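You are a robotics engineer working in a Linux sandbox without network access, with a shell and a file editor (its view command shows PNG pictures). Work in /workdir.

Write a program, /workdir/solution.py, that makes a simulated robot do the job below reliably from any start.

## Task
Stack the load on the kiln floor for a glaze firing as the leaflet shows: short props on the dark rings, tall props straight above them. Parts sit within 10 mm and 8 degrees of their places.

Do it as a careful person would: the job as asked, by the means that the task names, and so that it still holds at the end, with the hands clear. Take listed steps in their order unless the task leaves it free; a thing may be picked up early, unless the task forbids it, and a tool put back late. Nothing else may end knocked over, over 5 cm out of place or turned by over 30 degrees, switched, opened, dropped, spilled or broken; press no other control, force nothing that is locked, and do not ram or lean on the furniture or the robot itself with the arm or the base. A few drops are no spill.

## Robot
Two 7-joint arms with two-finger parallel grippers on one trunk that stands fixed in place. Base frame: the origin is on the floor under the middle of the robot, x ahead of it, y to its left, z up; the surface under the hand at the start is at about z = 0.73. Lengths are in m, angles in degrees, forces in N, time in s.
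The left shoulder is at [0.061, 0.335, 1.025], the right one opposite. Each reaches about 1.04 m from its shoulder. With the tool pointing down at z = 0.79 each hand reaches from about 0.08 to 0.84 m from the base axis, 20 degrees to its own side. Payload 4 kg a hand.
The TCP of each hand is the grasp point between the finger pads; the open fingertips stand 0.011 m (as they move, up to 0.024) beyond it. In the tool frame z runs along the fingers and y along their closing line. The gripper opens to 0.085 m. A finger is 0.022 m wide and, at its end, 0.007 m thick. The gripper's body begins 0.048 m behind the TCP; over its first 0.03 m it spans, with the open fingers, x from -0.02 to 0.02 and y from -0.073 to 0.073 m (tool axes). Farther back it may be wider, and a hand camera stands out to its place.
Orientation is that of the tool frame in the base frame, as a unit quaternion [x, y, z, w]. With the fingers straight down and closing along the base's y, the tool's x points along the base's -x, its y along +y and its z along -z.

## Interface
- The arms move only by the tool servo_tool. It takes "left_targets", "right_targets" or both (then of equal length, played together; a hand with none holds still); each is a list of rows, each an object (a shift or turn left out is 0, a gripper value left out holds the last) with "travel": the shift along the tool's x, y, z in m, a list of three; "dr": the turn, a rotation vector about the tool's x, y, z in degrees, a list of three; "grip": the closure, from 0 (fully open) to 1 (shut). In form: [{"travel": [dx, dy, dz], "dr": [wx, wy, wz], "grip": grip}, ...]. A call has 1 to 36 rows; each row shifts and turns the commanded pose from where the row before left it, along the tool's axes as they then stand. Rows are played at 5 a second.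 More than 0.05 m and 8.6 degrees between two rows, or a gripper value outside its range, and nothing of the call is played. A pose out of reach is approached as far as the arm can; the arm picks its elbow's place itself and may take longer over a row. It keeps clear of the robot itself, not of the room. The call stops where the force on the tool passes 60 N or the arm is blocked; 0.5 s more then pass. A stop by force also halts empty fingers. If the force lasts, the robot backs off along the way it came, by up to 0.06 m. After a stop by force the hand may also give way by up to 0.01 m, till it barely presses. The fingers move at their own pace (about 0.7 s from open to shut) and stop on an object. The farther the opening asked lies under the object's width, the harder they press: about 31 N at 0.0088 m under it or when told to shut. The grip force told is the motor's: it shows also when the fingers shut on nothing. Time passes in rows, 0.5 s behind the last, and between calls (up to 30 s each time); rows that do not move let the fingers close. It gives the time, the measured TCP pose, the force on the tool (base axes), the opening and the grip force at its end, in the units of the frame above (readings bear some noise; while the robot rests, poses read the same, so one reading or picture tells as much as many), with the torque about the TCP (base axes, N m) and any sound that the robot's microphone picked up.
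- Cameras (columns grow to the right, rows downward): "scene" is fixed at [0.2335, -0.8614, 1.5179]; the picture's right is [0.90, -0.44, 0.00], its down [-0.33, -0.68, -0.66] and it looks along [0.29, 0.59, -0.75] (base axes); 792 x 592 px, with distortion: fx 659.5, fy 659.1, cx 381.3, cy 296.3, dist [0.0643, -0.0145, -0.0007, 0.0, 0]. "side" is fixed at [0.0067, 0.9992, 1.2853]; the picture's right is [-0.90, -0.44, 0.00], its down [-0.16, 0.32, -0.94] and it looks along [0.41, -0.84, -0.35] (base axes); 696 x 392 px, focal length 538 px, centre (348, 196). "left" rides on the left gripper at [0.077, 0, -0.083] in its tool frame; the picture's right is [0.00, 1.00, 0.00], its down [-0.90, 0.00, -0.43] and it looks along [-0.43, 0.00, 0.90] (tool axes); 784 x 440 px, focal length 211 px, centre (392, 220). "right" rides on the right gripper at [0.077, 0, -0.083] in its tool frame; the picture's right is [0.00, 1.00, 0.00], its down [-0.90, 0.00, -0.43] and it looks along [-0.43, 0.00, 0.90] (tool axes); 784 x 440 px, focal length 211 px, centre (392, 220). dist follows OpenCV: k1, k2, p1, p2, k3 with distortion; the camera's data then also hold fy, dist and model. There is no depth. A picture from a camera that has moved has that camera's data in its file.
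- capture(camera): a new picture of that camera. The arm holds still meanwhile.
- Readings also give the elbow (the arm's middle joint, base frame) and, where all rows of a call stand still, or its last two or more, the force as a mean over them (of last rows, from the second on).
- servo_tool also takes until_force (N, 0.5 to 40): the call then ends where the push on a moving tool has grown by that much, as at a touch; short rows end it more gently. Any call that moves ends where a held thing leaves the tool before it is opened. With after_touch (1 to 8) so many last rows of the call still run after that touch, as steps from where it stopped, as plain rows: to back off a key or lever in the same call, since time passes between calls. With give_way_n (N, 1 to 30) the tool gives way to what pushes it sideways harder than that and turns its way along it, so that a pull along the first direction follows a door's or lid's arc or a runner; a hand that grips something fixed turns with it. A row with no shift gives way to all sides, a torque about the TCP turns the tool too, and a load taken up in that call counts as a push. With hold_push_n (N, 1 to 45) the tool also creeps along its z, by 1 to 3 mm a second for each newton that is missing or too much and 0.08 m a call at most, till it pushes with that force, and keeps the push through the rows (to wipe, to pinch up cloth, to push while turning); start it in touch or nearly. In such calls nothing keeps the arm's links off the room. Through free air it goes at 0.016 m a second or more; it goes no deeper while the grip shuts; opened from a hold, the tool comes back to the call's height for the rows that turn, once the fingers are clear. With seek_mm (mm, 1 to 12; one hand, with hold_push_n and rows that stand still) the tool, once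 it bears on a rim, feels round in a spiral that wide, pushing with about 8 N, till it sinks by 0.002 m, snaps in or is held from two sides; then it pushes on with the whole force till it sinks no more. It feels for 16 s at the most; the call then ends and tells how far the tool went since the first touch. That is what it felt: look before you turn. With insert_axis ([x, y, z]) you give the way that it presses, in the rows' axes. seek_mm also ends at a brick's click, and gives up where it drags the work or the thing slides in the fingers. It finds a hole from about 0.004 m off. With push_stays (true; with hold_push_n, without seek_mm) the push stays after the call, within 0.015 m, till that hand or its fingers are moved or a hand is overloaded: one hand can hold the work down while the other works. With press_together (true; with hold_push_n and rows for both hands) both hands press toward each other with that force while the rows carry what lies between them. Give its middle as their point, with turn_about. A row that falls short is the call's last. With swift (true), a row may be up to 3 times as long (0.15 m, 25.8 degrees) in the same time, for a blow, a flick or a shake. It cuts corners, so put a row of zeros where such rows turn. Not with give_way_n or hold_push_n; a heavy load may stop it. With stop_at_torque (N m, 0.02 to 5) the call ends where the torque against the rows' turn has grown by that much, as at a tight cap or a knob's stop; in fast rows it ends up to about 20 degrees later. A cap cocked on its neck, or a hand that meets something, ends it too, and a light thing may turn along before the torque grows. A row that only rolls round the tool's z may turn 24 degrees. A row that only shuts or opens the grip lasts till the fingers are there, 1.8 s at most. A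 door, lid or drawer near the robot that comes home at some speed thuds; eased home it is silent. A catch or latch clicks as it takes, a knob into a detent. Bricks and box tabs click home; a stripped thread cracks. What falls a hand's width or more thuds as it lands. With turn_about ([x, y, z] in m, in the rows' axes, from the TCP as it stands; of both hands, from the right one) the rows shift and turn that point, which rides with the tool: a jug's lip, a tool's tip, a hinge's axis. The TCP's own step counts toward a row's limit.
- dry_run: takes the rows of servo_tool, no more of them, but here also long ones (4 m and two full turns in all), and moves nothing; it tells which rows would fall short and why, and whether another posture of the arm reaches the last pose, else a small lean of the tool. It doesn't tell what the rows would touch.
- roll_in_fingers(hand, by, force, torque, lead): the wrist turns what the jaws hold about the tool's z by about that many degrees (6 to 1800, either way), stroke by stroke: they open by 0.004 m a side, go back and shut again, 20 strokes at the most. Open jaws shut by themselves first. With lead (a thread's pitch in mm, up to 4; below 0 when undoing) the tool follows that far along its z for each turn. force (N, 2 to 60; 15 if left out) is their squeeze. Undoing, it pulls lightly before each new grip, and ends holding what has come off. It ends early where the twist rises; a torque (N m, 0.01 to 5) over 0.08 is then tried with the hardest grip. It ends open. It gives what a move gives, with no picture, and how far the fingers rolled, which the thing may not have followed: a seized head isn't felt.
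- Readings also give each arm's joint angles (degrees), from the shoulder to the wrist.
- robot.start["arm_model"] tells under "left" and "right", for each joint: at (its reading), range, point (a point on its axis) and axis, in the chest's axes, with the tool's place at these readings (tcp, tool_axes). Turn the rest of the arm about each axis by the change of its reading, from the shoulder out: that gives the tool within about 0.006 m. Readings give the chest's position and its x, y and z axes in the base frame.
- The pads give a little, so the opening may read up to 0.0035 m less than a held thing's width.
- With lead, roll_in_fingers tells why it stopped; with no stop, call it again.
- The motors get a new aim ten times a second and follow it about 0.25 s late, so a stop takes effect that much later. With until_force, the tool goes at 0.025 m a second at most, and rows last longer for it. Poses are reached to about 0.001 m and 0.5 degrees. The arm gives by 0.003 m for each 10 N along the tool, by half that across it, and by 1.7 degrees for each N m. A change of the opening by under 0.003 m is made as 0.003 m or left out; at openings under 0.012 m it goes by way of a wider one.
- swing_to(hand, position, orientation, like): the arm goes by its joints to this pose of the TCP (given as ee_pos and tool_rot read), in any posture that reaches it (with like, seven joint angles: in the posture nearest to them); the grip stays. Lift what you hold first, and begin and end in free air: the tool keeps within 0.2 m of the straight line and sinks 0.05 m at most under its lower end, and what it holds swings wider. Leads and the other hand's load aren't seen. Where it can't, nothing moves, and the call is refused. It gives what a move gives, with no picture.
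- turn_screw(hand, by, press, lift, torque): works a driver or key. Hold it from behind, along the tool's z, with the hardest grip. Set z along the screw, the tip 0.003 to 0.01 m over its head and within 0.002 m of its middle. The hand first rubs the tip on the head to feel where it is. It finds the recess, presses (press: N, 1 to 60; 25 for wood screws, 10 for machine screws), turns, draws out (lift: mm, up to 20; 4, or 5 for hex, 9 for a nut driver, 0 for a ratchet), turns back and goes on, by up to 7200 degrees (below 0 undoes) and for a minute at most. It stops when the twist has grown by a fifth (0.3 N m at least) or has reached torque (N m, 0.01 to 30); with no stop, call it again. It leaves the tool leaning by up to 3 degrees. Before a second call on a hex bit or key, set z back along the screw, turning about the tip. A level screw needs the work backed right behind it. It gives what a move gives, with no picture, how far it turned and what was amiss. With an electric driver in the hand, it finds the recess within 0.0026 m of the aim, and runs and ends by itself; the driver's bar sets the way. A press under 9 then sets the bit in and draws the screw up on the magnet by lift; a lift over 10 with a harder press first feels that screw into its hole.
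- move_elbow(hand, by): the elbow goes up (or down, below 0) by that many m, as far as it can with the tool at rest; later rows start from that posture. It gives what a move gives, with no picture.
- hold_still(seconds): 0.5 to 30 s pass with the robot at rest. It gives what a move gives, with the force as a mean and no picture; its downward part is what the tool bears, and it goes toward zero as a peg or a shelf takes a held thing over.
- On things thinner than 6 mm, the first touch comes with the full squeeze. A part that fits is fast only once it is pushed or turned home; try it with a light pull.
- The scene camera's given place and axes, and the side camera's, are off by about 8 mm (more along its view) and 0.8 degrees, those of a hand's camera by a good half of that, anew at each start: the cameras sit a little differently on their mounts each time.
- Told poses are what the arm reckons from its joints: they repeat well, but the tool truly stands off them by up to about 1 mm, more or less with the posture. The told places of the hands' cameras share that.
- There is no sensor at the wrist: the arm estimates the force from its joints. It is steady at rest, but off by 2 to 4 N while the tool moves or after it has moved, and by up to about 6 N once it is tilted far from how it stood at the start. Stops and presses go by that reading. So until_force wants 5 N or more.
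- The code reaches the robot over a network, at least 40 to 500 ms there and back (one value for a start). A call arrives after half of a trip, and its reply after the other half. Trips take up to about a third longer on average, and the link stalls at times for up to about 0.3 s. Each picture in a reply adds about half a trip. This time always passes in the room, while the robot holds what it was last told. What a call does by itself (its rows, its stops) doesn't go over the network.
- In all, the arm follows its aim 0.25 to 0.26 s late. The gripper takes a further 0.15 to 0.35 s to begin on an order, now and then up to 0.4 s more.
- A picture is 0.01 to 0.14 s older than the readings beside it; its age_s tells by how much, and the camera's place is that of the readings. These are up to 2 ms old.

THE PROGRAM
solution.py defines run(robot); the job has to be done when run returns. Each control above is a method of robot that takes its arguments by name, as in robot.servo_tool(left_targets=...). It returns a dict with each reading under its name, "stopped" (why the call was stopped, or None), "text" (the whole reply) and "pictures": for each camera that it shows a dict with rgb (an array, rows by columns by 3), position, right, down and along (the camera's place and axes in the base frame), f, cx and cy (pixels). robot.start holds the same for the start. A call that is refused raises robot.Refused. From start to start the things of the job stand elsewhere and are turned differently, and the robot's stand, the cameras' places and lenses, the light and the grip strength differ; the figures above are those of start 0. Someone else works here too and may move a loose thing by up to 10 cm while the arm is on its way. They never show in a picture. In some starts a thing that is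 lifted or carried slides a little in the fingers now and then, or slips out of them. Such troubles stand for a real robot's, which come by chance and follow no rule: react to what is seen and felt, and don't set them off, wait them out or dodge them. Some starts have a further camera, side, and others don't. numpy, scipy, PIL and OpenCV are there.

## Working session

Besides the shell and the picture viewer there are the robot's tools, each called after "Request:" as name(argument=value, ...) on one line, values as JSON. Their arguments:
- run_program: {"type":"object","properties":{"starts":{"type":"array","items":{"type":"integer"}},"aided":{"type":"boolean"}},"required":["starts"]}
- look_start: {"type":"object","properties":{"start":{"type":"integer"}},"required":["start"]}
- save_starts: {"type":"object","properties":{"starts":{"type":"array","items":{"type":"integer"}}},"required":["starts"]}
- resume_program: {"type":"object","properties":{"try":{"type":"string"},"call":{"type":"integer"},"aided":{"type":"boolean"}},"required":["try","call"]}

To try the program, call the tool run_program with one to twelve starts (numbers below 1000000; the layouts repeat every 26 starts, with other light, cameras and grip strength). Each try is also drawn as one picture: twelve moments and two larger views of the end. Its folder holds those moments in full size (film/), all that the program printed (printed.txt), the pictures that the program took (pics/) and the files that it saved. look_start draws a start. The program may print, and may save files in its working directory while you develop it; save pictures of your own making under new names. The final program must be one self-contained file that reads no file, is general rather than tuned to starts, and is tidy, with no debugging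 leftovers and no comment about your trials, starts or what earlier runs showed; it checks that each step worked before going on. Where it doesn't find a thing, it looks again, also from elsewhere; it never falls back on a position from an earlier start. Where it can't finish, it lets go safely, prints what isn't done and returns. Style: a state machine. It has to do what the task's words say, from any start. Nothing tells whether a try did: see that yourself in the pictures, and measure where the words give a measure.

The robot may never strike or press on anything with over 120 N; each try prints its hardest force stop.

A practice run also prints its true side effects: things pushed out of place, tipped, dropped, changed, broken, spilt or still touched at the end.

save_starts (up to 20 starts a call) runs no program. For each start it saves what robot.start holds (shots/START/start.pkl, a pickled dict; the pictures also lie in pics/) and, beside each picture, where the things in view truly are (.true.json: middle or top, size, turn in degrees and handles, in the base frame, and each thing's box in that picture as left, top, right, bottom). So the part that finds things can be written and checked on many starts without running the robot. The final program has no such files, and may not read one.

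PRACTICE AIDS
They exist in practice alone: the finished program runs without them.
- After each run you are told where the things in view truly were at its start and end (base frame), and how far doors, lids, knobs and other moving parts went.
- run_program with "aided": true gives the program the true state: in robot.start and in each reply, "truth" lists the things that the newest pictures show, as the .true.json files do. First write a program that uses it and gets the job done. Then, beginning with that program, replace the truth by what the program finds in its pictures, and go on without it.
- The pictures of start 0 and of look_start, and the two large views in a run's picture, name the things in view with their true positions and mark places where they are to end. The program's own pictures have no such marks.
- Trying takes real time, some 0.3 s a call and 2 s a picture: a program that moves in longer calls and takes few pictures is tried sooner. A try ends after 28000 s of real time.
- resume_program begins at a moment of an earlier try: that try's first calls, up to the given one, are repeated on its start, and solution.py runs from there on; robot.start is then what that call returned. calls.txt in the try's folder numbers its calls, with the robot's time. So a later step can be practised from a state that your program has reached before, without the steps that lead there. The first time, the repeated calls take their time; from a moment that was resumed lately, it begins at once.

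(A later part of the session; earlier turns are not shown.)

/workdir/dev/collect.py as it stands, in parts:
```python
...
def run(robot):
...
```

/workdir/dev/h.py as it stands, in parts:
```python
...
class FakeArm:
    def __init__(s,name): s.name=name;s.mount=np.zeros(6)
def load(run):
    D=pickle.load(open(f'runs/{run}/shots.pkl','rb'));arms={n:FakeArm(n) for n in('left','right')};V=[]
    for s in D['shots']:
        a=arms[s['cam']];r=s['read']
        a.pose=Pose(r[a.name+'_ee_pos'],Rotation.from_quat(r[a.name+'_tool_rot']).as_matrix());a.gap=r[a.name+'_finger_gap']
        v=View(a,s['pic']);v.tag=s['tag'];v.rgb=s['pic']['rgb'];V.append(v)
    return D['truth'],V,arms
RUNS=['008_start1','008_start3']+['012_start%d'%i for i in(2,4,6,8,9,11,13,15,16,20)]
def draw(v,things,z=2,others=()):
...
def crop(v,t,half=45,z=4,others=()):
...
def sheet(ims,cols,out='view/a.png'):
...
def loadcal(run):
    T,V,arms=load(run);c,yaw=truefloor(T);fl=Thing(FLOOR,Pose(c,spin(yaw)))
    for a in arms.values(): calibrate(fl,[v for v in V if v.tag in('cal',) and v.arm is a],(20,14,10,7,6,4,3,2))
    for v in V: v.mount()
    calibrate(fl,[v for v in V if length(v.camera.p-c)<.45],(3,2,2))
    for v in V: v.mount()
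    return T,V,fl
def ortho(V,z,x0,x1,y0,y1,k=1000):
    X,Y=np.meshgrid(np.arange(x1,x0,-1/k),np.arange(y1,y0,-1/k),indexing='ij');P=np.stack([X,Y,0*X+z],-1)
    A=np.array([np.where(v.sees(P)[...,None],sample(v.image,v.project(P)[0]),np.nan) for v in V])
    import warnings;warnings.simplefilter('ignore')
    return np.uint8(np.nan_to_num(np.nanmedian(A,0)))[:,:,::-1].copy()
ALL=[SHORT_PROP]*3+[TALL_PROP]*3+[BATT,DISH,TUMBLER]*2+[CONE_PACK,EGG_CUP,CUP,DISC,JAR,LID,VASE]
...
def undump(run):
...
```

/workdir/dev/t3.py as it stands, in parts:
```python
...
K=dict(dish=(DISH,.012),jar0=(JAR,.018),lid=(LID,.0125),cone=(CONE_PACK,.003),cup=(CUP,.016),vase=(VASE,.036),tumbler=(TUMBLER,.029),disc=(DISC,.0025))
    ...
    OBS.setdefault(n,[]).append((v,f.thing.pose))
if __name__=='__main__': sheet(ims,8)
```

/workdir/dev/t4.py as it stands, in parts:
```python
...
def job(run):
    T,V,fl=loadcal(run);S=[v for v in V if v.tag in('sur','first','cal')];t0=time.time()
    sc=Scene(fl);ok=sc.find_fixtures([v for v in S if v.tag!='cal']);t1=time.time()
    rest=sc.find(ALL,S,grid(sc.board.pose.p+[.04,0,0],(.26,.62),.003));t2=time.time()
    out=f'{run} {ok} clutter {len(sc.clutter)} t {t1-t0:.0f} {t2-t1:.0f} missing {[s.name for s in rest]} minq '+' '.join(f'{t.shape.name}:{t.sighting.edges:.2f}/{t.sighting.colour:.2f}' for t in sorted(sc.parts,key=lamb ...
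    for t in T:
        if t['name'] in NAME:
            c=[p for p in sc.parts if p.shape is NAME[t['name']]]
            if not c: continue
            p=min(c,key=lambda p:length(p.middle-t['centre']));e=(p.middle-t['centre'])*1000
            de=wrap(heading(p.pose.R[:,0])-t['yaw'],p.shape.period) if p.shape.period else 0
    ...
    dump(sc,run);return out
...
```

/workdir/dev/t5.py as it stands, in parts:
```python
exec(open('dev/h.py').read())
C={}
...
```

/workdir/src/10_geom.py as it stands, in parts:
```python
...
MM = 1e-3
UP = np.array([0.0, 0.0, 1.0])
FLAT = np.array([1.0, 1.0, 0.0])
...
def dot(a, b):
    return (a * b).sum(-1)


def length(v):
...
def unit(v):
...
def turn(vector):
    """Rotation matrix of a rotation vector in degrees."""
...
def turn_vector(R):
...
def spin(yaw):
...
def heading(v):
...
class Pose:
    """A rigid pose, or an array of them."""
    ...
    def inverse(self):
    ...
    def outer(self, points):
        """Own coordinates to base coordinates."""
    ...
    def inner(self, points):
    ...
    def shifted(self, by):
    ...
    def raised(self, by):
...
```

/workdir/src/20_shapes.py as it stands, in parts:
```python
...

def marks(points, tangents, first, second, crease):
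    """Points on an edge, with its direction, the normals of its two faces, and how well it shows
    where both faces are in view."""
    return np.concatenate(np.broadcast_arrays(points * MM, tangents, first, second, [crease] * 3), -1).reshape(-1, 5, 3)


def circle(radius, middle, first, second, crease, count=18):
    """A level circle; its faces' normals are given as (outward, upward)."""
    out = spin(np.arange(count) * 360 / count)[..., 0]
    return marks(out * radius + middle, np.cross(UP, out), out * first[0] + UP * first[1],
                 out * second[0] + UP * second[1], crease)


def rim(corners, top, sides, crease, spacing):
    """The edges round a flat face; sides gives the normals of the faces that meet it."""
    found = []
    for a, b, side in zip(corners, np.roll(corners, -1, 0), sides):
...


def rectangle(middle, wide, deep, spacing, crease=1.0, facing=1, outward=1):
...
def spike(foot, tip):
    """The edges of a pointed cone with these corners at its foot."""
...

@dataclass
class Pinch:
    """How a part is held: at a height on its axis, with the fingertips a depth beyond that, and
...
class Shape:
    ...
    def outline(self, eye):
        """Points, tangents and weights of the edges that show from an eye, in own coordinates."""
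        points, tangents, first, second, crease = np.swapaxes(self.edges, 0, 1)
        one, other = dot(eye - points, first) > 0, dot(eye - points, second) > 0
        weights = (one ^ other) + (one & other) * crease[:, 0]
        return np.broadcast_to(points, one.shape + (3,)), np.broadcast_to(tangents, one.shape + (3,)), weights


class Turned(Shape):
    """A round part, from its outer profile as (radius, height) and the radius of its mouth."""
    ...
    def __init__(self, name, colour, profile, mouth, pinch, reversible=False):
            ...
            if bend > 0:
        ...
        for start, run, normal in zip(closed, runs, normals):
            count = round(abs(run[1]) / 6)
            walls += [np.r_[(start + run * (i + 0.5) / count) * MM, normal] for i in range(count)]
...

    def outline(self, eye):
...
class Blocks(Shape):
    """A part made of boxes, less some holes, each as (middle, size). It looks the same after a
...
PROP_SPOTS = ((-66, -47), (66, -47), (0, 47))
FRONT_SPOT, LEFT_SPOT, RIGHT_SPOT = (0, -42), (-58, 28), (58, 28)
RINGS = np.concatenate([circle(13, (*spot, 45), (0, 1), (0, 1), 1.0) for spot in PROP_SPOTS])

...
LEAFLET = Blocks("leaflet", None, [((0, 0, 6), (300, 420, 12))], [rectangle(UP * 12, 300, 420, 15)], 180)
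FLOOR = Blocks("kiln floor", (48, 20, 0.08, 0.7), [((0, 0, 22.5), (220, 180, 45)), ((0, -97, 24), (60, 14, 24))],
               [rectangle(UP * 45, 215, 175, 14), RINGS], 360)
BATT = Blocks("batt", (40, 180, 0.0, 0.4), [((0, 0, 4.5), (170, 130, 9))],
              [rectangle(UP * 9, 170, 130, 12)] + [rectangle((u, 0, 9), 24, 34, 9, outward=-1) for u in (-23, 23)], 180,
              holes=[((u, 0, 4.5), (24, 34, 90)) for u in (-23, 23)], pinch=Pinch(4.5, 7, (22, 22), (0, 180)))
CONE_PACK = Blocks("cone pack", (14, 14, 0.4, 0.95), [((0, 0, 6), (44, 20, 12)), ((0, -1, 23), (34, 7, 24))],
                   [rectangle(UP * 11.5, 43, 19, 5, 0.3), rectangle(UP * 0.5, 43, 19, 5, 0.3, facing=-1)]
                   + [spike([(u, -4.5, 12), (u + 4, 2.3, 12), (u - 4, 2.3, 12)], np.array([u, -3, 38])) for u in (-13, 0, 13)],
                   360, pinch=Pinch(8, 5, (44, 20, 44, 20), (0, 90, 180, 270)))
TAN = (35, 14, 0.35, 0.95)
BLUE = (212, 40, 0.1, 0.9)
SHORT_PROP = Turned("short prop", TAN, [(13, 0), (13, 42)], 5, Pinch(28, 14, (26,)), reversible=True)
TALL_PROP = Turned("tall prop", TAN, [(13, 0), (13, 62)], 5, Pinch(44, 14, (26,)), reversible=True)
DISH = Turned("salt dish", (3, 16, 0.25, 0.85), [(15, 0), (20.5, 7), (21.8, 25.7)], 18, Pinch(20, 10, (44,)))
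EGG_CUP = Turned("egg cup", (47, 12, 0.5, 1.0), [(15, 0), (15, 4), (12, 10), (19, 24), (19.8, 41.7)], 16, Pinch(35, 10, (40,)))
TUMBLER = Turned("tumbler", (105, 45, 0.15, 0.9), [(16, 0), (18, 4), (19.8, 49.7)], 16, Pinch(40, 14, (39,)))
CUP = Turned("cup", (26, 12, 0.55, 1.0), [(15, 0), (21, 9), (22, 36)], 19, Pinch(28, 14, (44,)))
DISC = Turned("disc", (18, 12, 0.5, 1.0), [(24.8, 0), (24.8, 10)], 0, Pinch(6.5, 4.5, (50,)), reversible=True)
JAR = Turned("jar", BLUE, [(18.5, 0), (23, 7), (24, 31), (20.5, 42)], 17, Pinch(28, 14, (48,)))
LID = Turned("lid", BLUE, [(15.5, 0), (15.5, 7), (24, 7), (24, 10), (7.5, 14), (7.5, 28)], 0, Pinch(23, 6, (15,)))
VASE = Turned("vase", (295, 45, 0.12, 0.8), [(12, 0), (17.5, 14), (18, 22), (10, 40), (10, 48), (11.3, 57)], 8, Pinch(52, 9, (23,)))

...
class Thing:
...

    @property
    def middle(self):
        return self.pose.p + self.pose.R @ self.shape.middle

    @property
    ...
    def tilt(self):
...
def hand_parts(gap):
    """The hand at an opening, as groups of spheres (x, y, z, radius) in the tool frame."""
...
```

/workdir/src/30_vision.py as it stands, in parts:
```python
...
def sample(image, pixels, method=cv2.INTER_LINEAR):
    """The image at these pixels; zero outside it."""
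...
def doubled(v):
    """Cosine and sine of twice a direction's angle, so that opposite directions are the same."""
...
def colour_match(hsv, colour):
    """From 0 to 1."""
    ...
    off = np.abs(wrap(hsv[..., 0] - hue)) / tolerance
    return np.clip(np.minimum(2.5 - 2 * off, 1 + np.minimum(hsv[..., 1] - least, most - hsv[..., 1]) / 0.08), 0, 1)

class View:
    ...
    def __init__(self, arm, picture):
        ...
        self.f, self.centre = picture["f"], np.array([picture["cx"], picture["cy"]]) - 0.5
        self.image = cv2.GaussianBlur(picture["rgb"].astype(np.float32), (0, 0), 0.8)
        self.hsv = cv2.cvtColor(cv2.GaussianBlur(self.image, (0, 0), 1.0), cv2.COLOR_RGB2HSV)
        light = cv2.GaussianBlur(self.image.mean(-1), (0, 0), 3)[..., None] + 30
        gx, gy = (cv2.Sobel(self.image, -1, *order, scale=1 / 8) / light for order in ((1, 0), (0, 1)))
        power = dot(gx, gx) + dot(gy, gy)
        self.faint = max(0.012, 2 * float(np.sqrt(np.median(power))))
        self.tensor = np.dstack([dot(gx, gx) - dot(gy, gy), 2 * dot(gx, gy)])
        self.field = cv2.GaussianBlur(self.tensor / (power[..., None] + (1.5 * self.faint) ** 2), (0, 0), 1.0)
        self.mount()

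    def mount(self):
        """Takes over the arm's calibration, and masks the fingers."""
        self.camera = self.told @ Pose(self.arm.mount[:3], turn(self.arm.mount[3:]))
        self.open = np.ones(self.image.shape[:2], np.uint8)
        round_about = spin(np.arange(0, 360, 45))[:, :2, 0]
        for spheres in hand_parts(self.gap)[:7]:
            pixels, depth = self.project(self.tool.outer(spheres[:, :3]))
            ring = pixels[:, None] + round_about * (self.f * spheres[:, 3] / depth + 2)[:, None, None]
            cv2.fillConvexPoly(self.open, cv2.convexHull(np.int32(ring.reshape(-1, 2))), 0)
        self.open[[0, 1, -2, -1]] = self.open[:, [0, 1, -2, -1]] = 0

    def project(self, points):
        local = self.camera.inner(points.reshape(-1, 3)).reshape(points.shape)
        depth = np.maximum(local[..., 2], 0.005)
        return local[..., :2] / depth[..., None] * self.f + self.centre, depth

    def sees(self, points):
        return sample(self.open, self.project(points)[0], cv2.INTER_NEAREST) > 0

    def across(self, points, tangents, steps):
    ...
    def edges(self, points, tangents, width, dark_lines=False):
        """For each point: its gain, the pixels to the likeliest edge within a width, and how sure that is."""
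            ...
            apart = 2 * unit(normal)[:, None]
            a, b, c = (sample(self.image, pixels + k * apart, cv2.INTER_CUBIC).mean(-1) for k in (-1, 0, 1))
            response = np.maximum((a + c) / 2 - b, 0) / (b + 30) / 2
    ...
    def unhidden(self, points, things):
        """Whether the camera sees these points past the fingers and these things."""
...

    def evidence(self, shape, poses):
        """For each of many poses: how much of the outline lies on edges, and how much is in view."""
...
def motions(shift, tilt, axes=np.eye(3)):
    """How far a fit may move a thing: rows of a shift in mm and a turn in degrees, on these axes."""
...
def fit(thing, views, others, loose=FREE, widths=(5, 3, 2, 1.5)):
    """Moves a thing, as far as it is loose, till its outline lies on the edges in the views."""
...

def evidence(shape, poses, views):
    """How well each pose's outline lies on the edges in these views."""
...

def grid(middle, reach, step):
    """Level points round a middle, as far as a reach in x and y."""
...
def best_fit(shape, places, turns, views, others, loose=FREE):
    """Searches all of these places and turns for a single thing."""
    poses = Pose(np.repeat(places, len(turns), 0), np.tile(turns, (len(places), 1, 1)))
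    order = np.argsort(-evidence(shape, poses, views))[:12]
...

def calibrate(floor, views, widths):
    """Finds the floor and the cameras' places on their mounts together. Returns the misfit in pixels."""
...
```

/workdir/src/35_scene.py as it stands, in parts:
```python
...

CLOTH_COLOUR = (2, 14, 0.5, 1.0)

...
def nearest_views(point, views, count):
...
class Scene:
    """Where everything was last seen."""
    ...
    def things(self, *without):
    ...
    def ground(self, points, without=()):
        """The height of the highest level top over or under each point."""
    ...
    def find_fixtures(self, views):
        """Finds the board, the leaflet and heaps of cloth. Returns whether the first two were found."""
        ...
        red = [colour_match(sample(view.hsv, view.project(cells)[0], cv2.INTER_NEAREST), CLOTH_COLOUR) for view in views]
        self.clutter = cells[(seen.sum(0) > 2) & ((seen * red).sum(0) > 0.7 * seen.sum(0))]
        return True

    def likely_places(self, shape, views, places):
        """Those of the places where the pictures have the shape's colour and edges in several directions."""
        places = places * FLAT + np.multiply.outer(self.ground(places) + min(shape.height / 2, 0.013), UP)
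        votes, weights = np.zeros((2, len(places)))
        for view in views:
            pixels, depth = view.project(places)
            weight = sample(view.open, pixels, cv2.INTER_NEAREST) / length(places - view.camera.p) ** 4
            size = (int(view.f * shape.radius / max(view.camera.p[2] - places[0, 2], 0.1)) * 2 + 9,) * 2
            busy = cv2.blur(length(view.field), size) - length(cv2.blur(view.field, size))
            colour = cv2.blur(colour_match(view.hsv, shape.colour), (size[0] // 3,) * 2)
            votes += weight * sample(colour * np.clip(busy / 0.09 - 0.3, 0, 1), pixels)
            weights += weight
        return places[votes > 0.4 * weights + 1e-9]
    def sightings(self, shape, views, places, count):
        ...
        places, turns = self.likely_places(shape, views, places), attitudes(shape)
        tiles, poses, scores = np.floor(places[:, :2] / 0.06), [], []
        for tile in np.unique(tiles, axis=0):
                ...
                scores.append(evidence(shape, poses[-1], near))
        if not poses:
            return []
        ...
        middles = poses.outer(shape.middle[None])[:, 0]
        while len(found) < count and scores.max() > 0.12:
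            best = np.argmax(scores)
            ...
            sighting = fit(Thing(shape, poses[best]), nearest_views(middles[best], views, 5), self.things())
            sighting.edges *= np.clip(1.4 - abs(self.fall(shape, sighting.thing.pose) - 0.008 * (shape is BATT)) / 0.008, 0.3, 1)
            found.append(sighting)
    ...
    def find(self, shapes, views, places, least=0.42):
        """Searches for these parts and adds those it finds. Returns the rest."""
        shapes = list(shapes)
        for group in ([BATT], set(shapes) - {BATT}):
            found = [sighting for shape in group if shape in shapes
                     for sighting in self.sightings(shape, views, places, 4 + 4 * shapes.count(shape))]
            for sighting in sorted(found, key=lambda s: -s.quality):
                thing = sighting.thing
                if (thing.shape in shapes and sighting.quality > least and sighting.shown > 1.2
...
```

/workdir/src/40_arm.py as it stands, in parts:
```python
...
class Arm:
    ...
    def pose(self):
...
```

```bash
cd /workdir; python3 - <<'E'
import re
s=open('src/30_vision.py').read()
a=s.index('    def evidence(self, shape, poses):');b=s.index('@dataclass\nclass Sighting')
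s=s[:a]+'''    def evidence(self, shape, poses, shifts):
        """For each pose and small shift of it: how much of the outline lies on edges, and how much is in view."""
        points, tangents, weights = shape.outline(poses.inner(self.camera.p[None]))
        keep = np.arange(len(poses))[:, None], np.argsort(-weights, 1)[:, :(weights > 0).sum(1).max()]
        local = self.camera.inverse() @ poses
        points, tangents = local.outer(points[keep]), tangents[keep] @ np.swapaxes(local.R, -1, -2)
        wanted = np.float32(np.dstack([doubled(np.cross(points, tangents)), points[..., 0] * 0]) * weights[keep][..., None])
        x, y, z = (np.float32(points[:, None, :, i]) + np.float32(shifts @ self.camera.R[:, i, None]) for i in range(3))
        zoom = np.float32(self.f) / np.maximum(z, 0.005)
        columns, rows = ((a * zoom + np.float32(c)).reshape(-1, a.shape[-1]) for a, c in zip((x, y), self.centre))
        found = cv2.remap(self.masked_field, columns, rows, cv2.INTER_LINEAR).reshape(x.shape + (3,))
        return np.einsum("pski,pki->ps", found, wanted, optimize=True), np.einsum("psk,pk->ps", found[..., 2], weights[keep])


'''+s[b:]
s=s.replace('''        self.open[[0, 1, -2, -1]] = self.open[:, [0, 1, -2, -1]] = 0
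''','''        self.open[[0, 1, -2, -1]] = self.open[:, [0, 1, -2, -1]] = 0
        self.masked_field = np.dstack([self.field * self.open[..., None], self.open])
''')
a=s.index('def evidence(shape, poses, views):');b=s.index('def grid(')
s=s[:a]+'''def evidence(shape, poses, shifts, views):
    """How well the outline lies on the edges in these views, for each pose (rows) and shift (columns)."""
    scores = []
    for some in np.array_split(shifts, len(shifts) // 150 + 1):
        found, shown = np.sum([view.evidence(shape, poses, some) for view in views], 0)
        scores.append(found / (shown + 10))
    return np.hstack(scores)


'''+s[b:]
a=s.index('    poses = Pose(np.repeat(places');b=s.index('def calibrate(')
s=s[:a]+'''    scores = evidence(shape, Pose(places.mean(0), turns), places - places.mean(0), views)
    best = np.unravel_index(np.argsort(-scores.ravel())[:8], scores.shape)
    return max((fit(Thing(shape, Pose(places[j], turns[i])), views, others, loose, (8, 5, 3, 2, 1.5)) for i, j in zip(*best)),
               key=lambda sighting: sighting.quality)


'''+s[b:]
s=s.replace("np.minimum(2.5 - 2 * off, 1 + np.minimum(hsv[..., 1] - least, most - hsv[..., 1]) / 0.08)","np.minimum(2.5 - 1.5 * off, 1 + np.minimum(hsv[..., 1] - least, most - hsv[..., 1]) / 0.06)")
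open('src/30_vision.py','w').write(s)

s=open('src/35_scene.py').read()
a=s.index('        tiles, poses, scores = np.floor');b=s.index('        if not poses:')
s=s[:a]+'''        tiles, poses, scores = np.floor(places[:, :2] / 0.045), [], []
        resting = Pose(-(turns @ shape.middle) * FLAT, turns).raised(-(shape.hull @ turns[:, 2].T).min(0))
        resting = resting.raised(BATT_REST * (shape is BATT))
        for tile in np.unique(tiles, axis=0):
            here = places[(tiles == tile).all(1)]
            near = nearest_views(here.mean(0), views, 4)
            if near:
                table = evidence(shape, resting.shifted(here.mean(0)), here - here.mean(0), near)
                i, j = np.nonzero(table > 0.12)
                poses.append(resting[i].shifted(here[j]))
                scores.append(table[i, j])
'''+s[b:]
s=s.replace("while len(found) < count and scores.max() > 0.12:","while len(found) < count and scores.max(initial=0) > 0.12:")
s=s.replace("0.008 * (shape is BATT)) / 0.008","BATT_REST * (shape is BATT)) / 0.008")
s=s.replace("CLOTH_COLOUR = (2, 14, 0.5, 1.0)","CLOTH_COLOUR = (4, 9, 0.55, 1.0)\nBATT_REST = 0.008")
s=s.replace('''        places = places * FLAT + np.multiply.outer(self.ground(places) + min(shape.height / 2, 0.013), UP)
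        votes''','''        inside = places + UP * min(shape.height / 2, 0.013)
        votes''').replace("pixels, depth = view.project(places)\n","pixels = view.project(inside)[0]\n")
s=s.replace('''        shapes = list(shapes)
        for group in ([BATT], set(shapes) - {BATT}):
''','''        shapes = list(shapes)
        if len(self.clutter):
            places = places[cKDTree(self.clutter).query(places * FLAT + UP * (self.table.top + 0.036), distance_upper_bound=0.01)[0] > 0.01]
        for group in ([BATT], set(shapes) - {BATT}):
            places = places * FLAT + np.outer(self.ground(places), UP)
''')
s=s.replace('''        self.clutter = cells[(seen.sum(0) > 2) & ((seen * red).sum(0) > 0.7 * seen.sum(0))]
''','''        cells = cells[(seen.sum(0) > 2) & ((seen * red).sum(0) > 0.7 * seen.sum(0))]
        self.clutter = cells[cKDTree(cells).query_ball_point(cells, 0.05, return_length=True) > 45]
''')
open('src/35_scene.py','w').write(s)
s=open('src/20_shapes.py').read()
for a,b in [("(48, 20, 0.08, 0.7)","(44, 14, 0.1, 0.55)"),("(14, 14, 0.4, 0.95)","(17, 4.5, 0.58, 0.85)"),("(35, 14, 0.35, 0.95)","(33, 5, 0.47, 0.78)"),("(212, 40, 0.1, 0.9)","(215, 25, 0.09, 0.7)"),("(3, 16, 0.25, 0.85)","(8, 7, 0.33, 0.68)"),("(47, 12, 0.5, 1.0)","(42, 6, 0.6, 0.92)"),("(105, 45, 0.15, 0.9)","(92, 28, 0.2, 0.6)"),("(26, 12, 0.55, 1.0)","(25, 5, 0.66, 0.95)"),("(18, 12, 0.5, 1.0)","(22, 5, 0.6, 0.82)"),("(295, 45, 0.12, 0.8)","(315, 32, 0.15, 0.5)")]:
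    assert a in s; s=s.replace(a,b)
open('src/20_shapes.py','w').write(s)
E
cat > dev/t6.py <<'E'
exec(open('dev/h.py').read())
import cProfile,pstats
T,V,fl=loadcal('008_start3');S=[v for v in V if v.tag in('sur','first','cal')]
sc=Scene(fl);ok=sc.find_fixtures([v for v in S if v.tag!='cal'])
o=sc.likely_places
def lp(sh,*a):
    r=o(sh,*a);print(sh.name,len(r),end='; ');return r
sc.likely_places=lp
cProfile.run('sc.find(ALL,S,grid(sc.board.pose.p+[.04,0,0],(.26,.62),.003))','/tmp/p')
pstats.Stats('/tmp/p').sort_stats('cumtime').print_stats(16)
E
OMP_NUM_THREADS=1 timeout 500 python3 dev/t6.py | cut -c1-220 | grep -v '^$'
```

```text
batt 16997; salt dish 961; jar 453; tumbler 463; cone pack 885; lid 454; vase 269; tall prop 18313; short prop 14422; egg cup 243; disc 1075; cup 621; Sat Dec 26 17:44:12 2026    /tmp/p
         5541044 function calls (5538122 primitive calls) in 16.450 seconds
   Ordered by: cumulative time
   List reduced from 263 to 16 due to restriction <16>
   ncalls  tottime  percall  cumtime  percall filename:lineno(function)
        1    0.000    0.000   16.450   16.450 {built-in method builtins.exec}
        1    0.000    0.000   16.450   16.450 <string>:1(<module>)
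        1    0.010    0.010   16.449   16.449 src/35_scene.py:128(find)
       12    0.081    0.007   15.825    1.319 src/35_scene.py:99(sightings)
       12    0.000    0.000    5.558    0.463 /workdir/dev/t6.py:6(lp)
       12    0.283    0.024    5.558    0.463 src/35_scene.py:85(likely_places)
      581    0.031    0.000    5.381    0.009 src/30_vision.py:182(evidence)
     2922    0.588    0.000    5.294    0.002 src/30_vision.py:110(evidence)
      132    0.101    0.001    4.287    0.032 src/30_vision.py:147(fit)
   335543    3.883    0.000    3.883    0.000 {method 'reduce' of 'numpy.ufunc' objects}
   148377    0.344    0.000    3.740    0.000 src/10_geom.py:28(dot)
   130823    0.211    0.000    3.608    0.000 src/10_geom.py:32(length)
   170060    0.066    0.000    3.447    0.000 {method 'sum' of 'numpy.ndarray' objects}
     1230    0.032    0.000    3.235    0.003 src/30_vision.py:103(outline)
     1230    0.261    0.000    3.038    0.002 src/30_vision.py:90(unhidden)
```

```bash
cd /workdir; python3 - <<'E'
s=open('src/10_geom.py').read()
s=s.replace("return (a * b).sum(-1)",'return np.einsum("...i,...i->...", a, b)')
open('src/10_geom.py','w').write(s)
s=open('src/35_scene.py').read()
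s=s.replace('''        for view in views:
            pixels = view.project(inside)[0]
''','''        for view in views:
            pixels = view.project(inside)[0]
''').replace('''            busy = cv2.blur(length(view.field), size) - length(cv2.blur(view.field, size))
''','''            busy = cv2.blur(length(view.field), size) - length(cv2.blur(view.field, size))
''')
open('src/35_scene.py','w').write(s)
E
OMP_NUM_THREADS=1 timeout 560 python3 dev/t4.py
```

```text
008_start1 True clutter 760 t 1 14 missing [] minq vase:0.52/0.97 lid:0.70/1.00 cone pack:0.71/0.62
008_start3 True clutter 553 t 1 15 missing [] minq vase:0.52/0.97 lid:0.58/1.00 cone pack:0.61/0.62
    short kiln prop [0.391, 0.391, 0.743] err [-2.3 -1.   1. ] tilt 92/90 yaw 0 q 0.72/0.94
    cone pack [0.25, 0.12, 0.756] err [-1.7 -0.1  0.2] tilt 0/0 yaw -180 q 0.61/0.62
012_start2 True clutter 56 t 1 13 missing [] minq vase:0.46/0.98 lid:0.60/0.99 cup:0.67/0.95
012_start4 True clutter 732 t 1 15 missing [] minq vase:0.55/1.00 lid:0.58/0.99 cup:0.65/0.81
    salt dish [0.389, 0.359, 0.749] err [-1.  -1.2  2.4] tilt 31/29 yaw 0 q 0.74/0.95
012_start6 True clutter 191 t 1 14 missing [] minq vase:0.52/0.95 cup:0.64/0.94 short prop:0.66/0.96
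    tall kiln prop [0.596, -0.549, 0.761] err [0.5 2.9 1.3] tilt 0/0 yaw 0 q 0.75/0.92
    tall kiln prop [0.531, -0.548, 0.743] err [ 0.1  3.1 -0.1] tilt 90/90 yaw 0 q 0.69/0.87
    tall kiln prop [0.479, -0.447, 0.77] err [0.5 3.4 1.3] tilt 0/0 yaw 0 q 0.81/0.92
    vented kiln batt [0.605, -0.355, 0.751] err [0.4 3.3 1.3] tilt 0/0 yaw 0 q 0.85/0.87
    small tumbler [0.524, -0.624, 0.755] err [0.2 2.8 1.2] tilt 0/0 yaw 0 q 0.83/0.99
    small tumbler [0.403, -0.416, 0.764] err [0.4 3.  1.2] tilt 0/0 yaw 0 q 0.82/0.99
    egg cup [0.469, -0.298, 0.76] err [0.5 3.  1.2] tilt 0/0 yaw 0 q 0.77/0.87
012_start8 True clutter 755 t 1 15 missing ['vase'] minq cup:0.60/0.83 lid:0.68/0.95 cone pack:0.74/0.80
    small tumbler [0.405, -0.36, 0.755] err [ 2.6 -1.4  0.4] tilt 0/0 yaw 0 q 0.77/0.94
    small tumbler [0.496, -0.393, 0.755] err [ 2.8 -0.3  0.4] tilt 0/0 yaw 0 q 0.82/0.95
012_start9 True clutter 334 t 1 13 missing [] minq vase:0.47/0.99 lid:0.60/0.99 tall prop:0.61/0.96
012_start11 True clutter 31 t 1 14 missing [] minq vase:0.46/0.98 cup:0.59/0.91 lid:0.63/0.97
    tall kiln prop [0.316, -0.403, 0.761] err [ 2.6 -0.5  0.8] tilt 0/0 yaw 0 q 0.70/0.94
    tall kiln prop [0.369, -0.401, 0.743] err [ 2.4 -0.8 -1.2] tilt 90/90 yaw 0 q 0.68/0.93
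    salt dish [0.371, 0.464, 0.748] err [-0.8 -2.2  1.1] tilt 22/21 yaw 0 q 0.74/0.99
    small tumbler [0.503, -0.417, 0.755] err [ 3.2 -0.4  0.7] tilt 0/0 yaw 0 q 0.70/0.92
    cone pack [0.3, 0.22, 0.756] err [ 0.6 -1.   0.8] tilt 18/0 yaw 2 q 0.63/0.65
012_start13 True clutter 421 t 1 13 missing [] minq vase:0.45/0.97 tall prop:0.46/0.96 short prop:0.65/1.00
    tall kiln prop [0.641, -0.223, 0.743] err [-114.1 -169.9   18.6] tilt 0/90 yaw 0 q 0.67/0.97
012_start15 True clutter 563 t 1 15 missing [] minq vase:0.46/0.97 cone pack:0.58/0.75 short prop:0.61/0.89
012_start16 True clutter 501 t 1 14 missing [] minq vase:0.49/0.98 lid:0.59/0.97 cup:0.61/0.92
012_start20 True clutter 547 t 1 13 missing [] minq vase:0.58/0.99 lid:0.61/0.99 cup:0.71/0.93
    cone pack [0.368, 0.279, 0.756] err [1.  0.5 0.9] tilt 0/0 yaw -180 q 0.74/0.74
```

```bash
cd /workdir; cat > dev/t7.py <<'E'
import io,contextlib
with contextlib.redirect_stdout(io.StringIO()): exec(open('dev/t3.py').read().replace("if __name__=='__main__': sheet(ims,8)",""))
SIDE={K[n][0].name:o for n,o in OBS.items()}
TAB={}
for run in RUNS:
    T,V,fl=loadcal(run);sc=undump(run)
    for v in V: del v.masked_field,v.field
    for t in sc.parts:
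        if t.shape is CONE_PACK:
            q=[q for q in T if 'cone' in q['name']][0];t.pose=Pose(t.pose.p*FLAT+UP*sc.board.top,spin(float(q['yaw'])))
        if t.shape is BATT: continue
        for v in nearest_views(t.middle,V,5):
            if len(v.outline(t,sc.things(t))[0])>20: TAB.setdefault(t.shape.name,[]).append((v,t.pose,[o for o in sc.things(t) if length(o.middle-t.middle)<.15]))
def turned(sh,prof,mouth,fixed):
    x0=np.r_[np.ravel(prof),mouth].astype(float)
    mk=lambda x:Turned(sh.name,sh.colour,x[:-1].reshape(-1,2),x[-1] if mouth else 0,sh.pinch,sh.reversible)
    sig=np.full(len(x0),1.5);sig[1]=.001;sig[list(fixed)]=.001
    return sh,x0,mk,sig
def cone(x):
    w,d,h,s,v0,v1,hw,tv,tz,z0=x
    return Blocks("cone pack",CONE_PACK.colour,[((0,0,6),(43,19,11.5)),((0,-1,23),(34,2,24))],[rectangle(UP*h,w,d,5,.3),rectangle(UP*z0,w,d,5,.3,facing=-1)]+[spike([(u,v0,12),(u+hw,v1,12),(u-hw,v1,12)],np.array([u,tv,tz])) for u in(-s,0,s)],360)
J=[turned(SHORT_PROP,[(13,0),(13,42)],5,[3]),turned(TALL_PROP,[(13,0),(13,62)],5,[3]),turned(DISH,[(15,0),(20.5,7),(21.8,25.7)],18,[5]),
 turned(EGG_CUP,[(15,0),(15,4),(12,10),(19,24),(19.8,41.7)],16,[9]),turned(TUMBLER,[(16,0),(18,4),(19.8,49.7)],16,[5]),turned(CUP,[(15,0),(21,9),(22,36)],19,[]),
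 turned(DISC,[(24.8,0),(24.8,10)],0,[]),turned(JAR,[(18.5,0),(23,7),(24,31),(20.5,41.8)],17,[7]),turned(LID,[(14,0),(16,7),(24,7),(24,10),(7.5,14),(7.5,28)],0,[]),
 turned(VASE,[(13,0),(19,17),(19,22),(10,41),(10,48),(11.5,60)],8,[]),(CONE_PACK,np.array([43,19,11.5,13,-4.5,2.3,4,-3,38,.5]),cone,np.full(10,1.5))]
for sh,x0,mk,sig in J:
    x=x0.copy();obs=[[v,p,o,motions((1.5,1.5,.7),(.7,.7,1.5)),1] for v,p,o in TAB[sh.name]]+[[v,p,[],motions((6,6,6),(4,4,4)),2] for v,p in SIDE.get(sh.name,[])]
    for it,w in enumerate((3,3,2.5,2,2,1.5)):
        s0=mk(x);sd=[mk(x+np.eye(len(x))[i]*.01) for i in range(len(x))];H=np.diag(sig**-2.);g=-(x-x0)/sig**2;Q=[]
        for v,p,o,loose,k in obs:
            f=fit(Thing(s0,p),[v],o,loose,(w*k,w*k/1.5));t=f.thing;Q.append(f.edges)
            eye=t.pose.inner(v.camera.p[None]);P,Tn,W=s0.outline(eye);W=W*v.unhidden(t.pose.outer(P),[t]+o)
            G,off,sure=v.edges(t.pose.outer(P),Tn@t.pose.R.T,w*k)
            A=np.array([dot(G,(s.outline(eye)[0]-P)@t.pose.R.T)/.01 if len(s.walls if sh is not CONE_PACK else [])==len(s0.walls if sh is not CONE_PACK else []) and len(s.edges)==len(s0.edges) else 0*off for s in sd]).T
            B=np.c_[G,np.radians(np.cross(t.pose.outer(P)-t.middle,G))]@loose.T;ww=W*sure/(1+(off/(.6*k))**2)/k
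            was=np.linalg.solve(loose.T,np.r_[t.middle-Thing(s0,p).middle,turn_vector(t.pose.R@p.R.T)])
            Hb=np.linalg.inv(B.T*ww@B+np.eye(6));C=A.T*ww@B
            H+=(A.T*ww@A-C@Hb@C.T)*.3;g+=(A.T*ww@off-C@Hb@(B.T*ww@off-was))*.3
        x+=np.linalg.solve(H,g)*1.3
        if it==0: q0=np.mean(Q)
    print(sh.name,len(obs),round(q0,2),round(np.mean(Q),2),x.round(1).tolist(),flush=True)
E
OMP_NUM_THREADS=1 timeout 570 python3 dev/t7.py
```

```text
bash:  2707 Killed                     OMP_NUM_THREADS=1 timeout 570 python3 dev/t7.py
```

```bash
cd /workdir; cat > dev/t8.py <<'E'
exec(open('dev/h.py').read())
T,V,fl=loadcal('012_start13');sc=undump('012_start13')
t=Thing(TALL_PROP,Pose([0.641+.031,-0.223,0.743],turn([0,-90,0])))
ims=[crop(v,t,70,3) for v in sorted([v for v in V if v.sees(t.middle[None])[0]],key=lambda v:length(v.camera.p-t.middle))[:5]]
print([(v.tag,v.camera.p.round(2)) for v in nearest_views(t.middle,V,5)])
w=[p for p in sc.parts if p.shape is TALL_PROP];print([(p.middle.round(3),p.tilt.round()) for p in w])
for p in w: ims.append(crop(nearest_views(p.middle,V,1)[0],p,70,3))
sheet(ims,4)
E
python3 dev/t8.py
```

```text
[('near', array([ 0.68, -0.15,  0.95])), ('near', array([ 0.71, -0.27,  0.95])), ('sur', array([ 0.58, -0.23,  1.01])), ('sur', array([ 0.58, -0.07,  1.01])), ('sur', array([ 0.58, -0.39,  1.01]))]
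[(array([ 0.438, -0.326,  0.771]), np.float64(0.0)), (array([ 0.527, -0.393,  0.762]), np.float64(0.0)), (array([0.615, 0.315, 0.743]), np.float64(87.0))]
```

View /workdir/view/a.png

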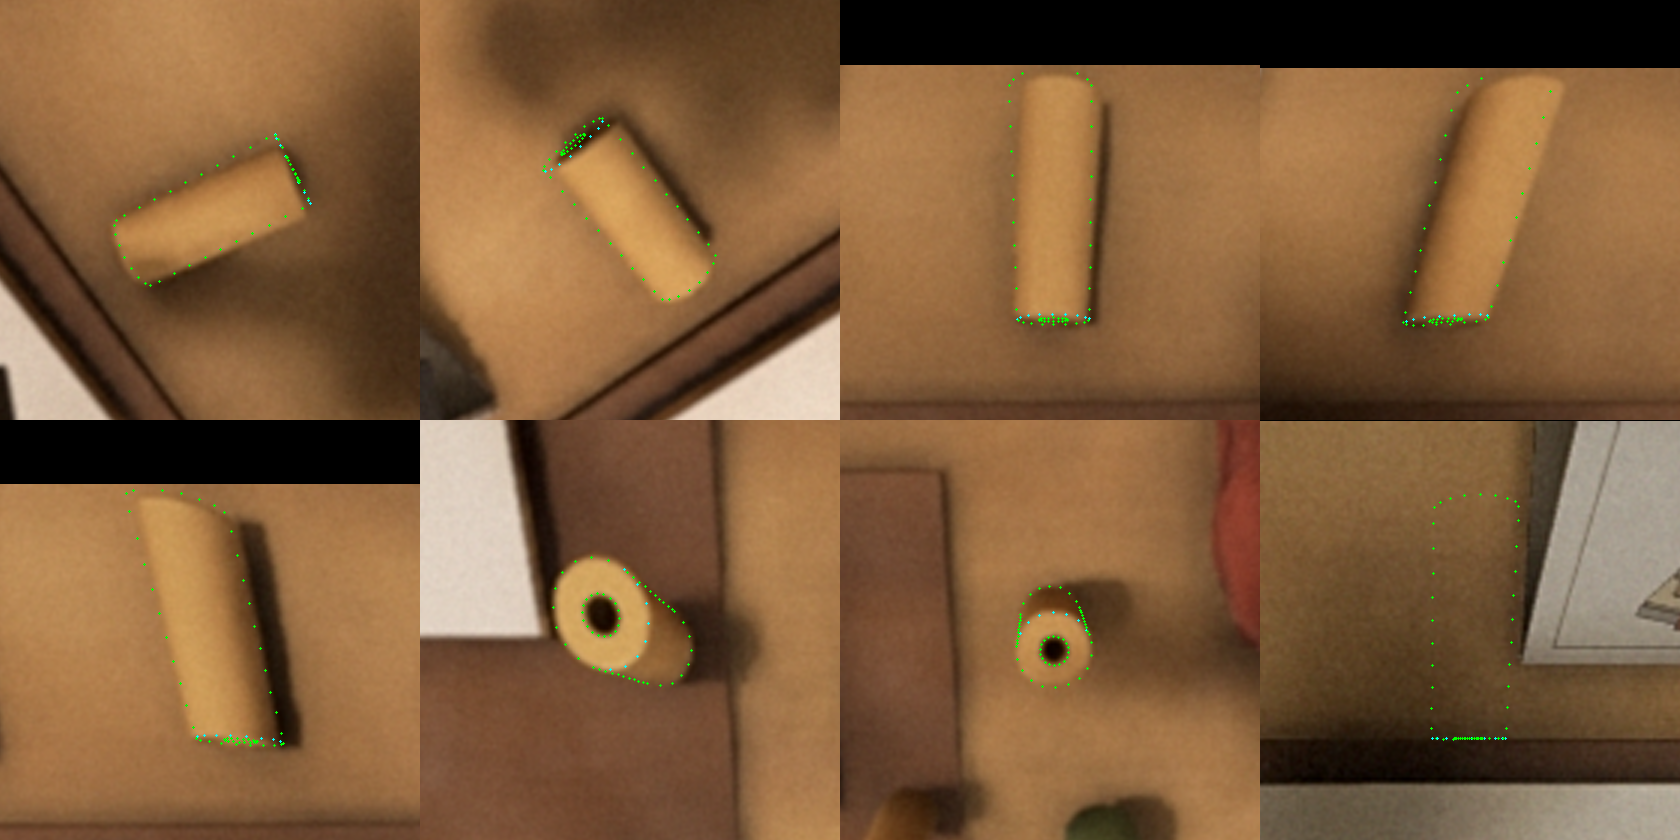

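```bash
cd /workdir; free -m | head -2; cat /sys/fs/cgroup/memory.max 2>/dev/null; python3 - <<'E'
s=open('src/20_shapes.py').read()
a=s.index('def marks(');b=s.index('def rim(')
s=s[:a]+'''def marks(points, tangents, first, second, crease):
    """Points on an edge, with its direction, the normals of its two faces, and how well it shows
    where both faces are in view. A crease of 1 is a mark on the first face, and is seen only with it."""
    return np.concatenate(np.broadcast_arrays(points * MM, tangents, first, second, [crease] * 3), -1).reshape(-1, 5, 3)


def circle(radius, middle, first, second, crease, count=None):
    """A level circle; its faces' normals are given as (outward, upward)."""
    count = count or max(10, round(1.2 * radius))
    out = spin(np.arange(count) * 360 / count)[..., 0]
    return marks(out * radius + middle, np.cross(UP, out), out * first[0] + UP * first[1],
                 out * second[0] + UP * second[1], crease)


'''+s[b:]
s=s.replace('''        one, other = dot(eye - points, first) > 0, dot(eye - points, second) > 0
        weights = (one ^ other) + (one & other) * crease[:, 0]
''','''        sight = unit(eye - points)
        one, other = np.clip(dot(sight, first) / 0.3, 0, 1), np.clip(dot(sight, second) / 0.3, 0, 1)
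        weights = np.where(crease[:, 0] == 1, one, ((one > 0) ^ (other > 0)) + np.minimum(one, other) * crease[:, 0])
        weights = weights * np.sqrt(1 - np.minimum(dot(sight, tangents) ** 2, 1))
''')
s=s.replace("count = round(abs(run[1]) / 6)","count = round(abs(run[1]) / 5.3)")
s=s.replace("(0, 1), (0, 1), 1.0) for spot in PROP_SPOTS","(0, 1), (0, 1), 1.0, 20) for spot in PROP_SPOTS")
open('src/20_shapes.py','w').write(s)
s=open('src/30_vision.py').read()
a=s.index('        self.image = cv2.GaussianBlur');b=s.index('        self.mount()\n')
s=s[:a]+'''        image = cv2.GaussianBlur(picture["rgb"].astype(np.float32), (0, 0), 0.8)
        self.grey = image.mean(-1)
        self.hsv = cv2.cvtColor(cv2.GaussianBlur(image, (0, 0), 1.0), cv2.COLOR_RGB2HSV)[..., :2].copy()
        light = cv2.GaussianBlur(self.grey, (0, 0), 3)[..., None] + 30
        gx, gy = (cv2.Sobel(image, -1, *order, scale=1 / 8) / light for order in ((1, 0), (0, 1)))
        power = dot(gx, gx) + dot(gy, gy)
        self.faint = max(0.012, 2 * float(np.sqrt(np.median(power))))
        self.tensor = np.dstack([dot(gx, gx) - dot(gy, gy), 2 * dot(gx, gy)])
        field = cv2.GaussianBlur(self.tensor / (power[..., None] + (1.5 * self.faint) ** 2), (0, 0), 1.0)
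        self.busy = cv2.blur(length(field), (51, 51)) - length(cv2.blur(field, (51, 51)))
        self.open = self.past_fingers()
        self.field = np.dstack([field * self.open[..., None], self.open])

    @property
    def camera(self):
        return self.told @ self.arm.mount

    def past_fingers(self):
        """A mask of the pixels that the fingers leave open."""
        mask = np.ones(self.grey.shape, np.uint8)
        round_about = spin(np.arange(0, 360, 45))[:, :2, 0]
        for spheres in hand_parts(self.gap)[:7]:
            pixels, depth = self.project(self.tool.outer(spheres[:, :3]))
            ring = pixels[:, None] + round_about * (self.f * spheres[:, 3] / depth + 2)[:, None, None]
            cv2.fillConvexPoly(mask, cv2.convexHull(np.int32(ring.reshape(-1, 2))), 0)
        mask[[0, 1, -2, -1]] = mask[:, [0, 1, -2, -1]] = 0
        return mask

'''+s[s.index('    def project(self'):]
s=s.replace('''    @property
    def camera(self):
        return self.told @ self.arm.mount
''','''    def mount(self):
        """Takes over the arm's calibration."""
        self.camera = self.told @ Pose(self.arm.mount[:3], turn(self.arm.mount[3:]))
''').replace("        self.open = self.past_fingers()\n","        self.mount()\n        self.open = self.past_fingers()\n")
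s=s.replace("sample(self.image, pixels + k * apart, cv2.INTER_CUBIC).mean(-1)","sample(self.grey, pixels + k * apart, cv2.INTER_CUBIC)").replace("self.masked_field","self.field")
open('src/30_vision.py','w').write(s)
s=open('src/35_scene.py').read()
a=s.index("            size = (int(view.f");b=s.index("            weights += weight")
s=s[:a]+'''            colour = cv2.blur(colour_match(view.hsv, shape.colour), (15, 15))
            votes += weight * sample(colour, pixels) * np.clip(sample(view.busy, pixels) / 0.06 - 0.3, 0, 1).clip(shape is BATT)
'''+s[b:]
open('src/35_scene.py','w').write(s)
s=open('dev/h.py').read()
s=s.replace("sample(v.image,","sample(v.rgb,")
s=s.replace("    for a in arms.values(): calibrate(fl,[v for v in V if v.tag in('cal',) and v.arm is a],(20,14,10,7,6,4,3,2))\n","    for a in arms.values(): calibrate(fl,[v for v in V if v.tag in('cal',) and v.arm is a],(20,14,10,7,6,4,3,2))\n    T,V,arms=load(run,arms)\n").replace("def load(run):","def load(run,arms=None):").replace("arms={n:FakeArm(n) for n in('left','right')};V=[]","arms=arms or {n:FakeArm(n) for n in('left','right')};V=[]")
open('dev/h.py','w').write(s)
s=open('dev/t7.py').read()
s=s.replace("del v.masked_field,v.field","del v.field,v.hsv,v.grey,v.busy,v.rgb").replace("s0=mk(x);","s0=mk(x);s0.colour=None;").replace("    sc=undump","    sc=undump").replace("for v in nearest_views(t.middle,V,5):","for v in nearest_views(t.middle,V,4):").replace("for run in RUNS:","for run in RUNS[1:9]:")
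open('dev/t7.py','w').write(s)
E
OMP_NUM_THREADS=1 timeout 570 python3 dev/t7.py
```

```text
               total        used        free      shared  buff/cache   available
Mem:            3984         320        3545          13         338        3664
short prop 96 0.73 0.76 [12.7, 0.0, 12.9, 42.0, 4.4]
tall prop 96 0.7 0.73 [12.7, 0.0, 13.0, 62.0, 4.4]
salt dish 68 0.81 0.84 [15.9, -0.0, 20.5, 7.2, 22.2, 25.7, 18.2]
egg cup 32 0.72 0.81 [16.3, -0.0, 16.0, 4.3, 11.5, 10.3, 19.9, 23.4, 20.3, 41.7, 16.1]
tumbler 68 0.77 0.77 [16.3, -0.0, 17.9, 3.6, 20.2, 49.7, 16.1]
cup 36 0.67 0.81 [14.8, 0.0, 20.8, 8.7, 22.2, 34.2, 18.0]
disc 36 0.72 0.75 [23.4, -0.0, 24.7, 9.9, 0.0]
jar 36 0.75 0.82 [19.2, -0.0, 23.8, 7.8, 24.1, 33.2, 20.3, 41.8, 17.3]
lid 36 0.6 0.75 [13.6, 0.0, 16.0, 7.0, 22.4, 6.9, 23.3, 9.5, 7.5, 13.8, 7.6, 27.3, 0.0]
vase 32 0.48 0.53 [12.8, -0.0, 19.6, 17.1, 20.4, 21.5, 11.7, 41.7, 10.3, 48.0, 12.2, 61.3, 8.4]
cone pack 36 0.62 0.63 [42.7, 19.4, 10.7, 13.0, -4.2, 3.1, 4.3, -2.0, 38.5, 0.8]
```

```bash
cd /workdir; python3 - <<'E'
s=open('src/20_shapes.py').read()
for a,b in [("[(13, 0), (13, 42)], 5,","[(12.8, 0), (12.9, 42)], 4.4,"),("[(13, 0), (13, 62)], 5,","[(12.8, 0), (12.9, 62)], 4.4,"),
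("[(15, 0), (20.5, 7), (21.8, 25.7)], 18","[(16, 0), (20.5, 7), (22, 25.8)], 18.1"),
("[(15, 0), (15, 4), (12, 10), (19, 24), (19.8, 41.7)], 16","[(16.2, 0), (16, 4.3), (11.5, 10.3), (19.8, 23.4), (20.1, 41.8)], 16"),
("[(16, 0), (18, 4), (19.8, 49.7)], 16","[(16.2, 0), (17.9, 3.6), (20.1, 49.8)], 16"),
("[(15, 0), (21, 9), (22, 36)], 19","[(15, 0), (20.8, 8.7), (22.1, 34)], 18"),
("[(24.8, 0), (24.8, 10)]","[(24, 0), (24.7, 9.9)]"),
("[(18.5, 0), (23, 7), (24, 31), (20.5, 42)], 17","[(19.2, 0), (23.8, 7.8), (24, 33.2), (20.3, 41.8)], 17.2"),
("[(15.5, 0), (15.5, 7), (24, 7), (24, 10), (7.5, 14), (7.5, 28)]","[(13.6, 0), (16, 7), (23, 7), (23.2, 9.5), (7.5, 13.8), (7.6, 27.3)]"),
("[(12, 0), (17.5, 14), (18, 22), (10, 40), (10, 48), (11.3, 57)], 8","[(13, 0), (20, 17), (20.5, 22), (11.7, 42), (10.3, 49), (12.2, 62)], 8.4"),
("rectangle(UP * 11.5, 43, 19, 5, 0.3), rectangle(UP * 0.5, 43, 19, 5, 0.3","rectangle(UP * 11, 42.8, 19.4, 5, 0.3), rectangle(UP * 0.8, 42.8, 19.4, 5, 0.3"),
("[(u, -4.5, 12), (u + 4, 2.3, 12), (u - 4, 2.3, 12)], np.array([u, -3, 38])","[(u, -4.2, 12), (u + 4.3, 3, 12), (u - 4.3, 3, 12)], np.array([u, -2, 38.5])"),
("((0, -1, 23), (34, 7, 24))","((0, -1, 23), (30, 2, 24))")]:
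    assert a in s,a; s=s.replace(a,b)
open('src/20_shapes.py','w').write(s)
E
cat > dev/t8.py <<'E'
exec(open('dev/h.py').read())
ims=[]
for run in('008_start3','012_start4'):
  T,V,fl=loadcal(run);sc=undump(run)
  for sh in(VASE,CONE_PACK,LID):
    t=[p for p in sc.parts if p.shape is sh][0];t.pose=Pose(t.pose.p*FLAT+UP*sc.board.top,spin(heading(t.pose.R[:,0])) if sh is not CONE_PACK else spin(float([q for q in T if 'cone' in q['name']][0]['yaw'])))
    N=nearest_views(t.middle,V,6);f=fit(t,N,sc.things(t),SLIDING);print(sh.name,f.edges,f.colour,f.thing.pose.p)
    ims+=[cv2.resize(crop(v,f.thing,h,6),(330,330),interpolation=cv2.INTER_AREA) for v in N for h in[55 if sh is VASE else 35]]
sheet(ims,6)
E
python3 dev/t8.py
```

```text
vase 0.5686143350441121 0.9004282 [ 0.21861314 -0.22051897  0.73870119]
cone pack 0.757843106529429 0.6686587 [0.24794714 0.12005269 0.73870119]
lid 0.7305885926063296 1.0 [0.2531636  0.04506312 0.73870119]
vase 0.5779233361259989 0.9918361 [ 0.25488954 -0.14117838  0.73979989]
cone pack 0.6519581362549899 0.537867 [0.23747864 0.11117846 0.73979989]
lid 0.7017935353009702 1.0 [0.21896241 0.01541564 0.73979989]
```

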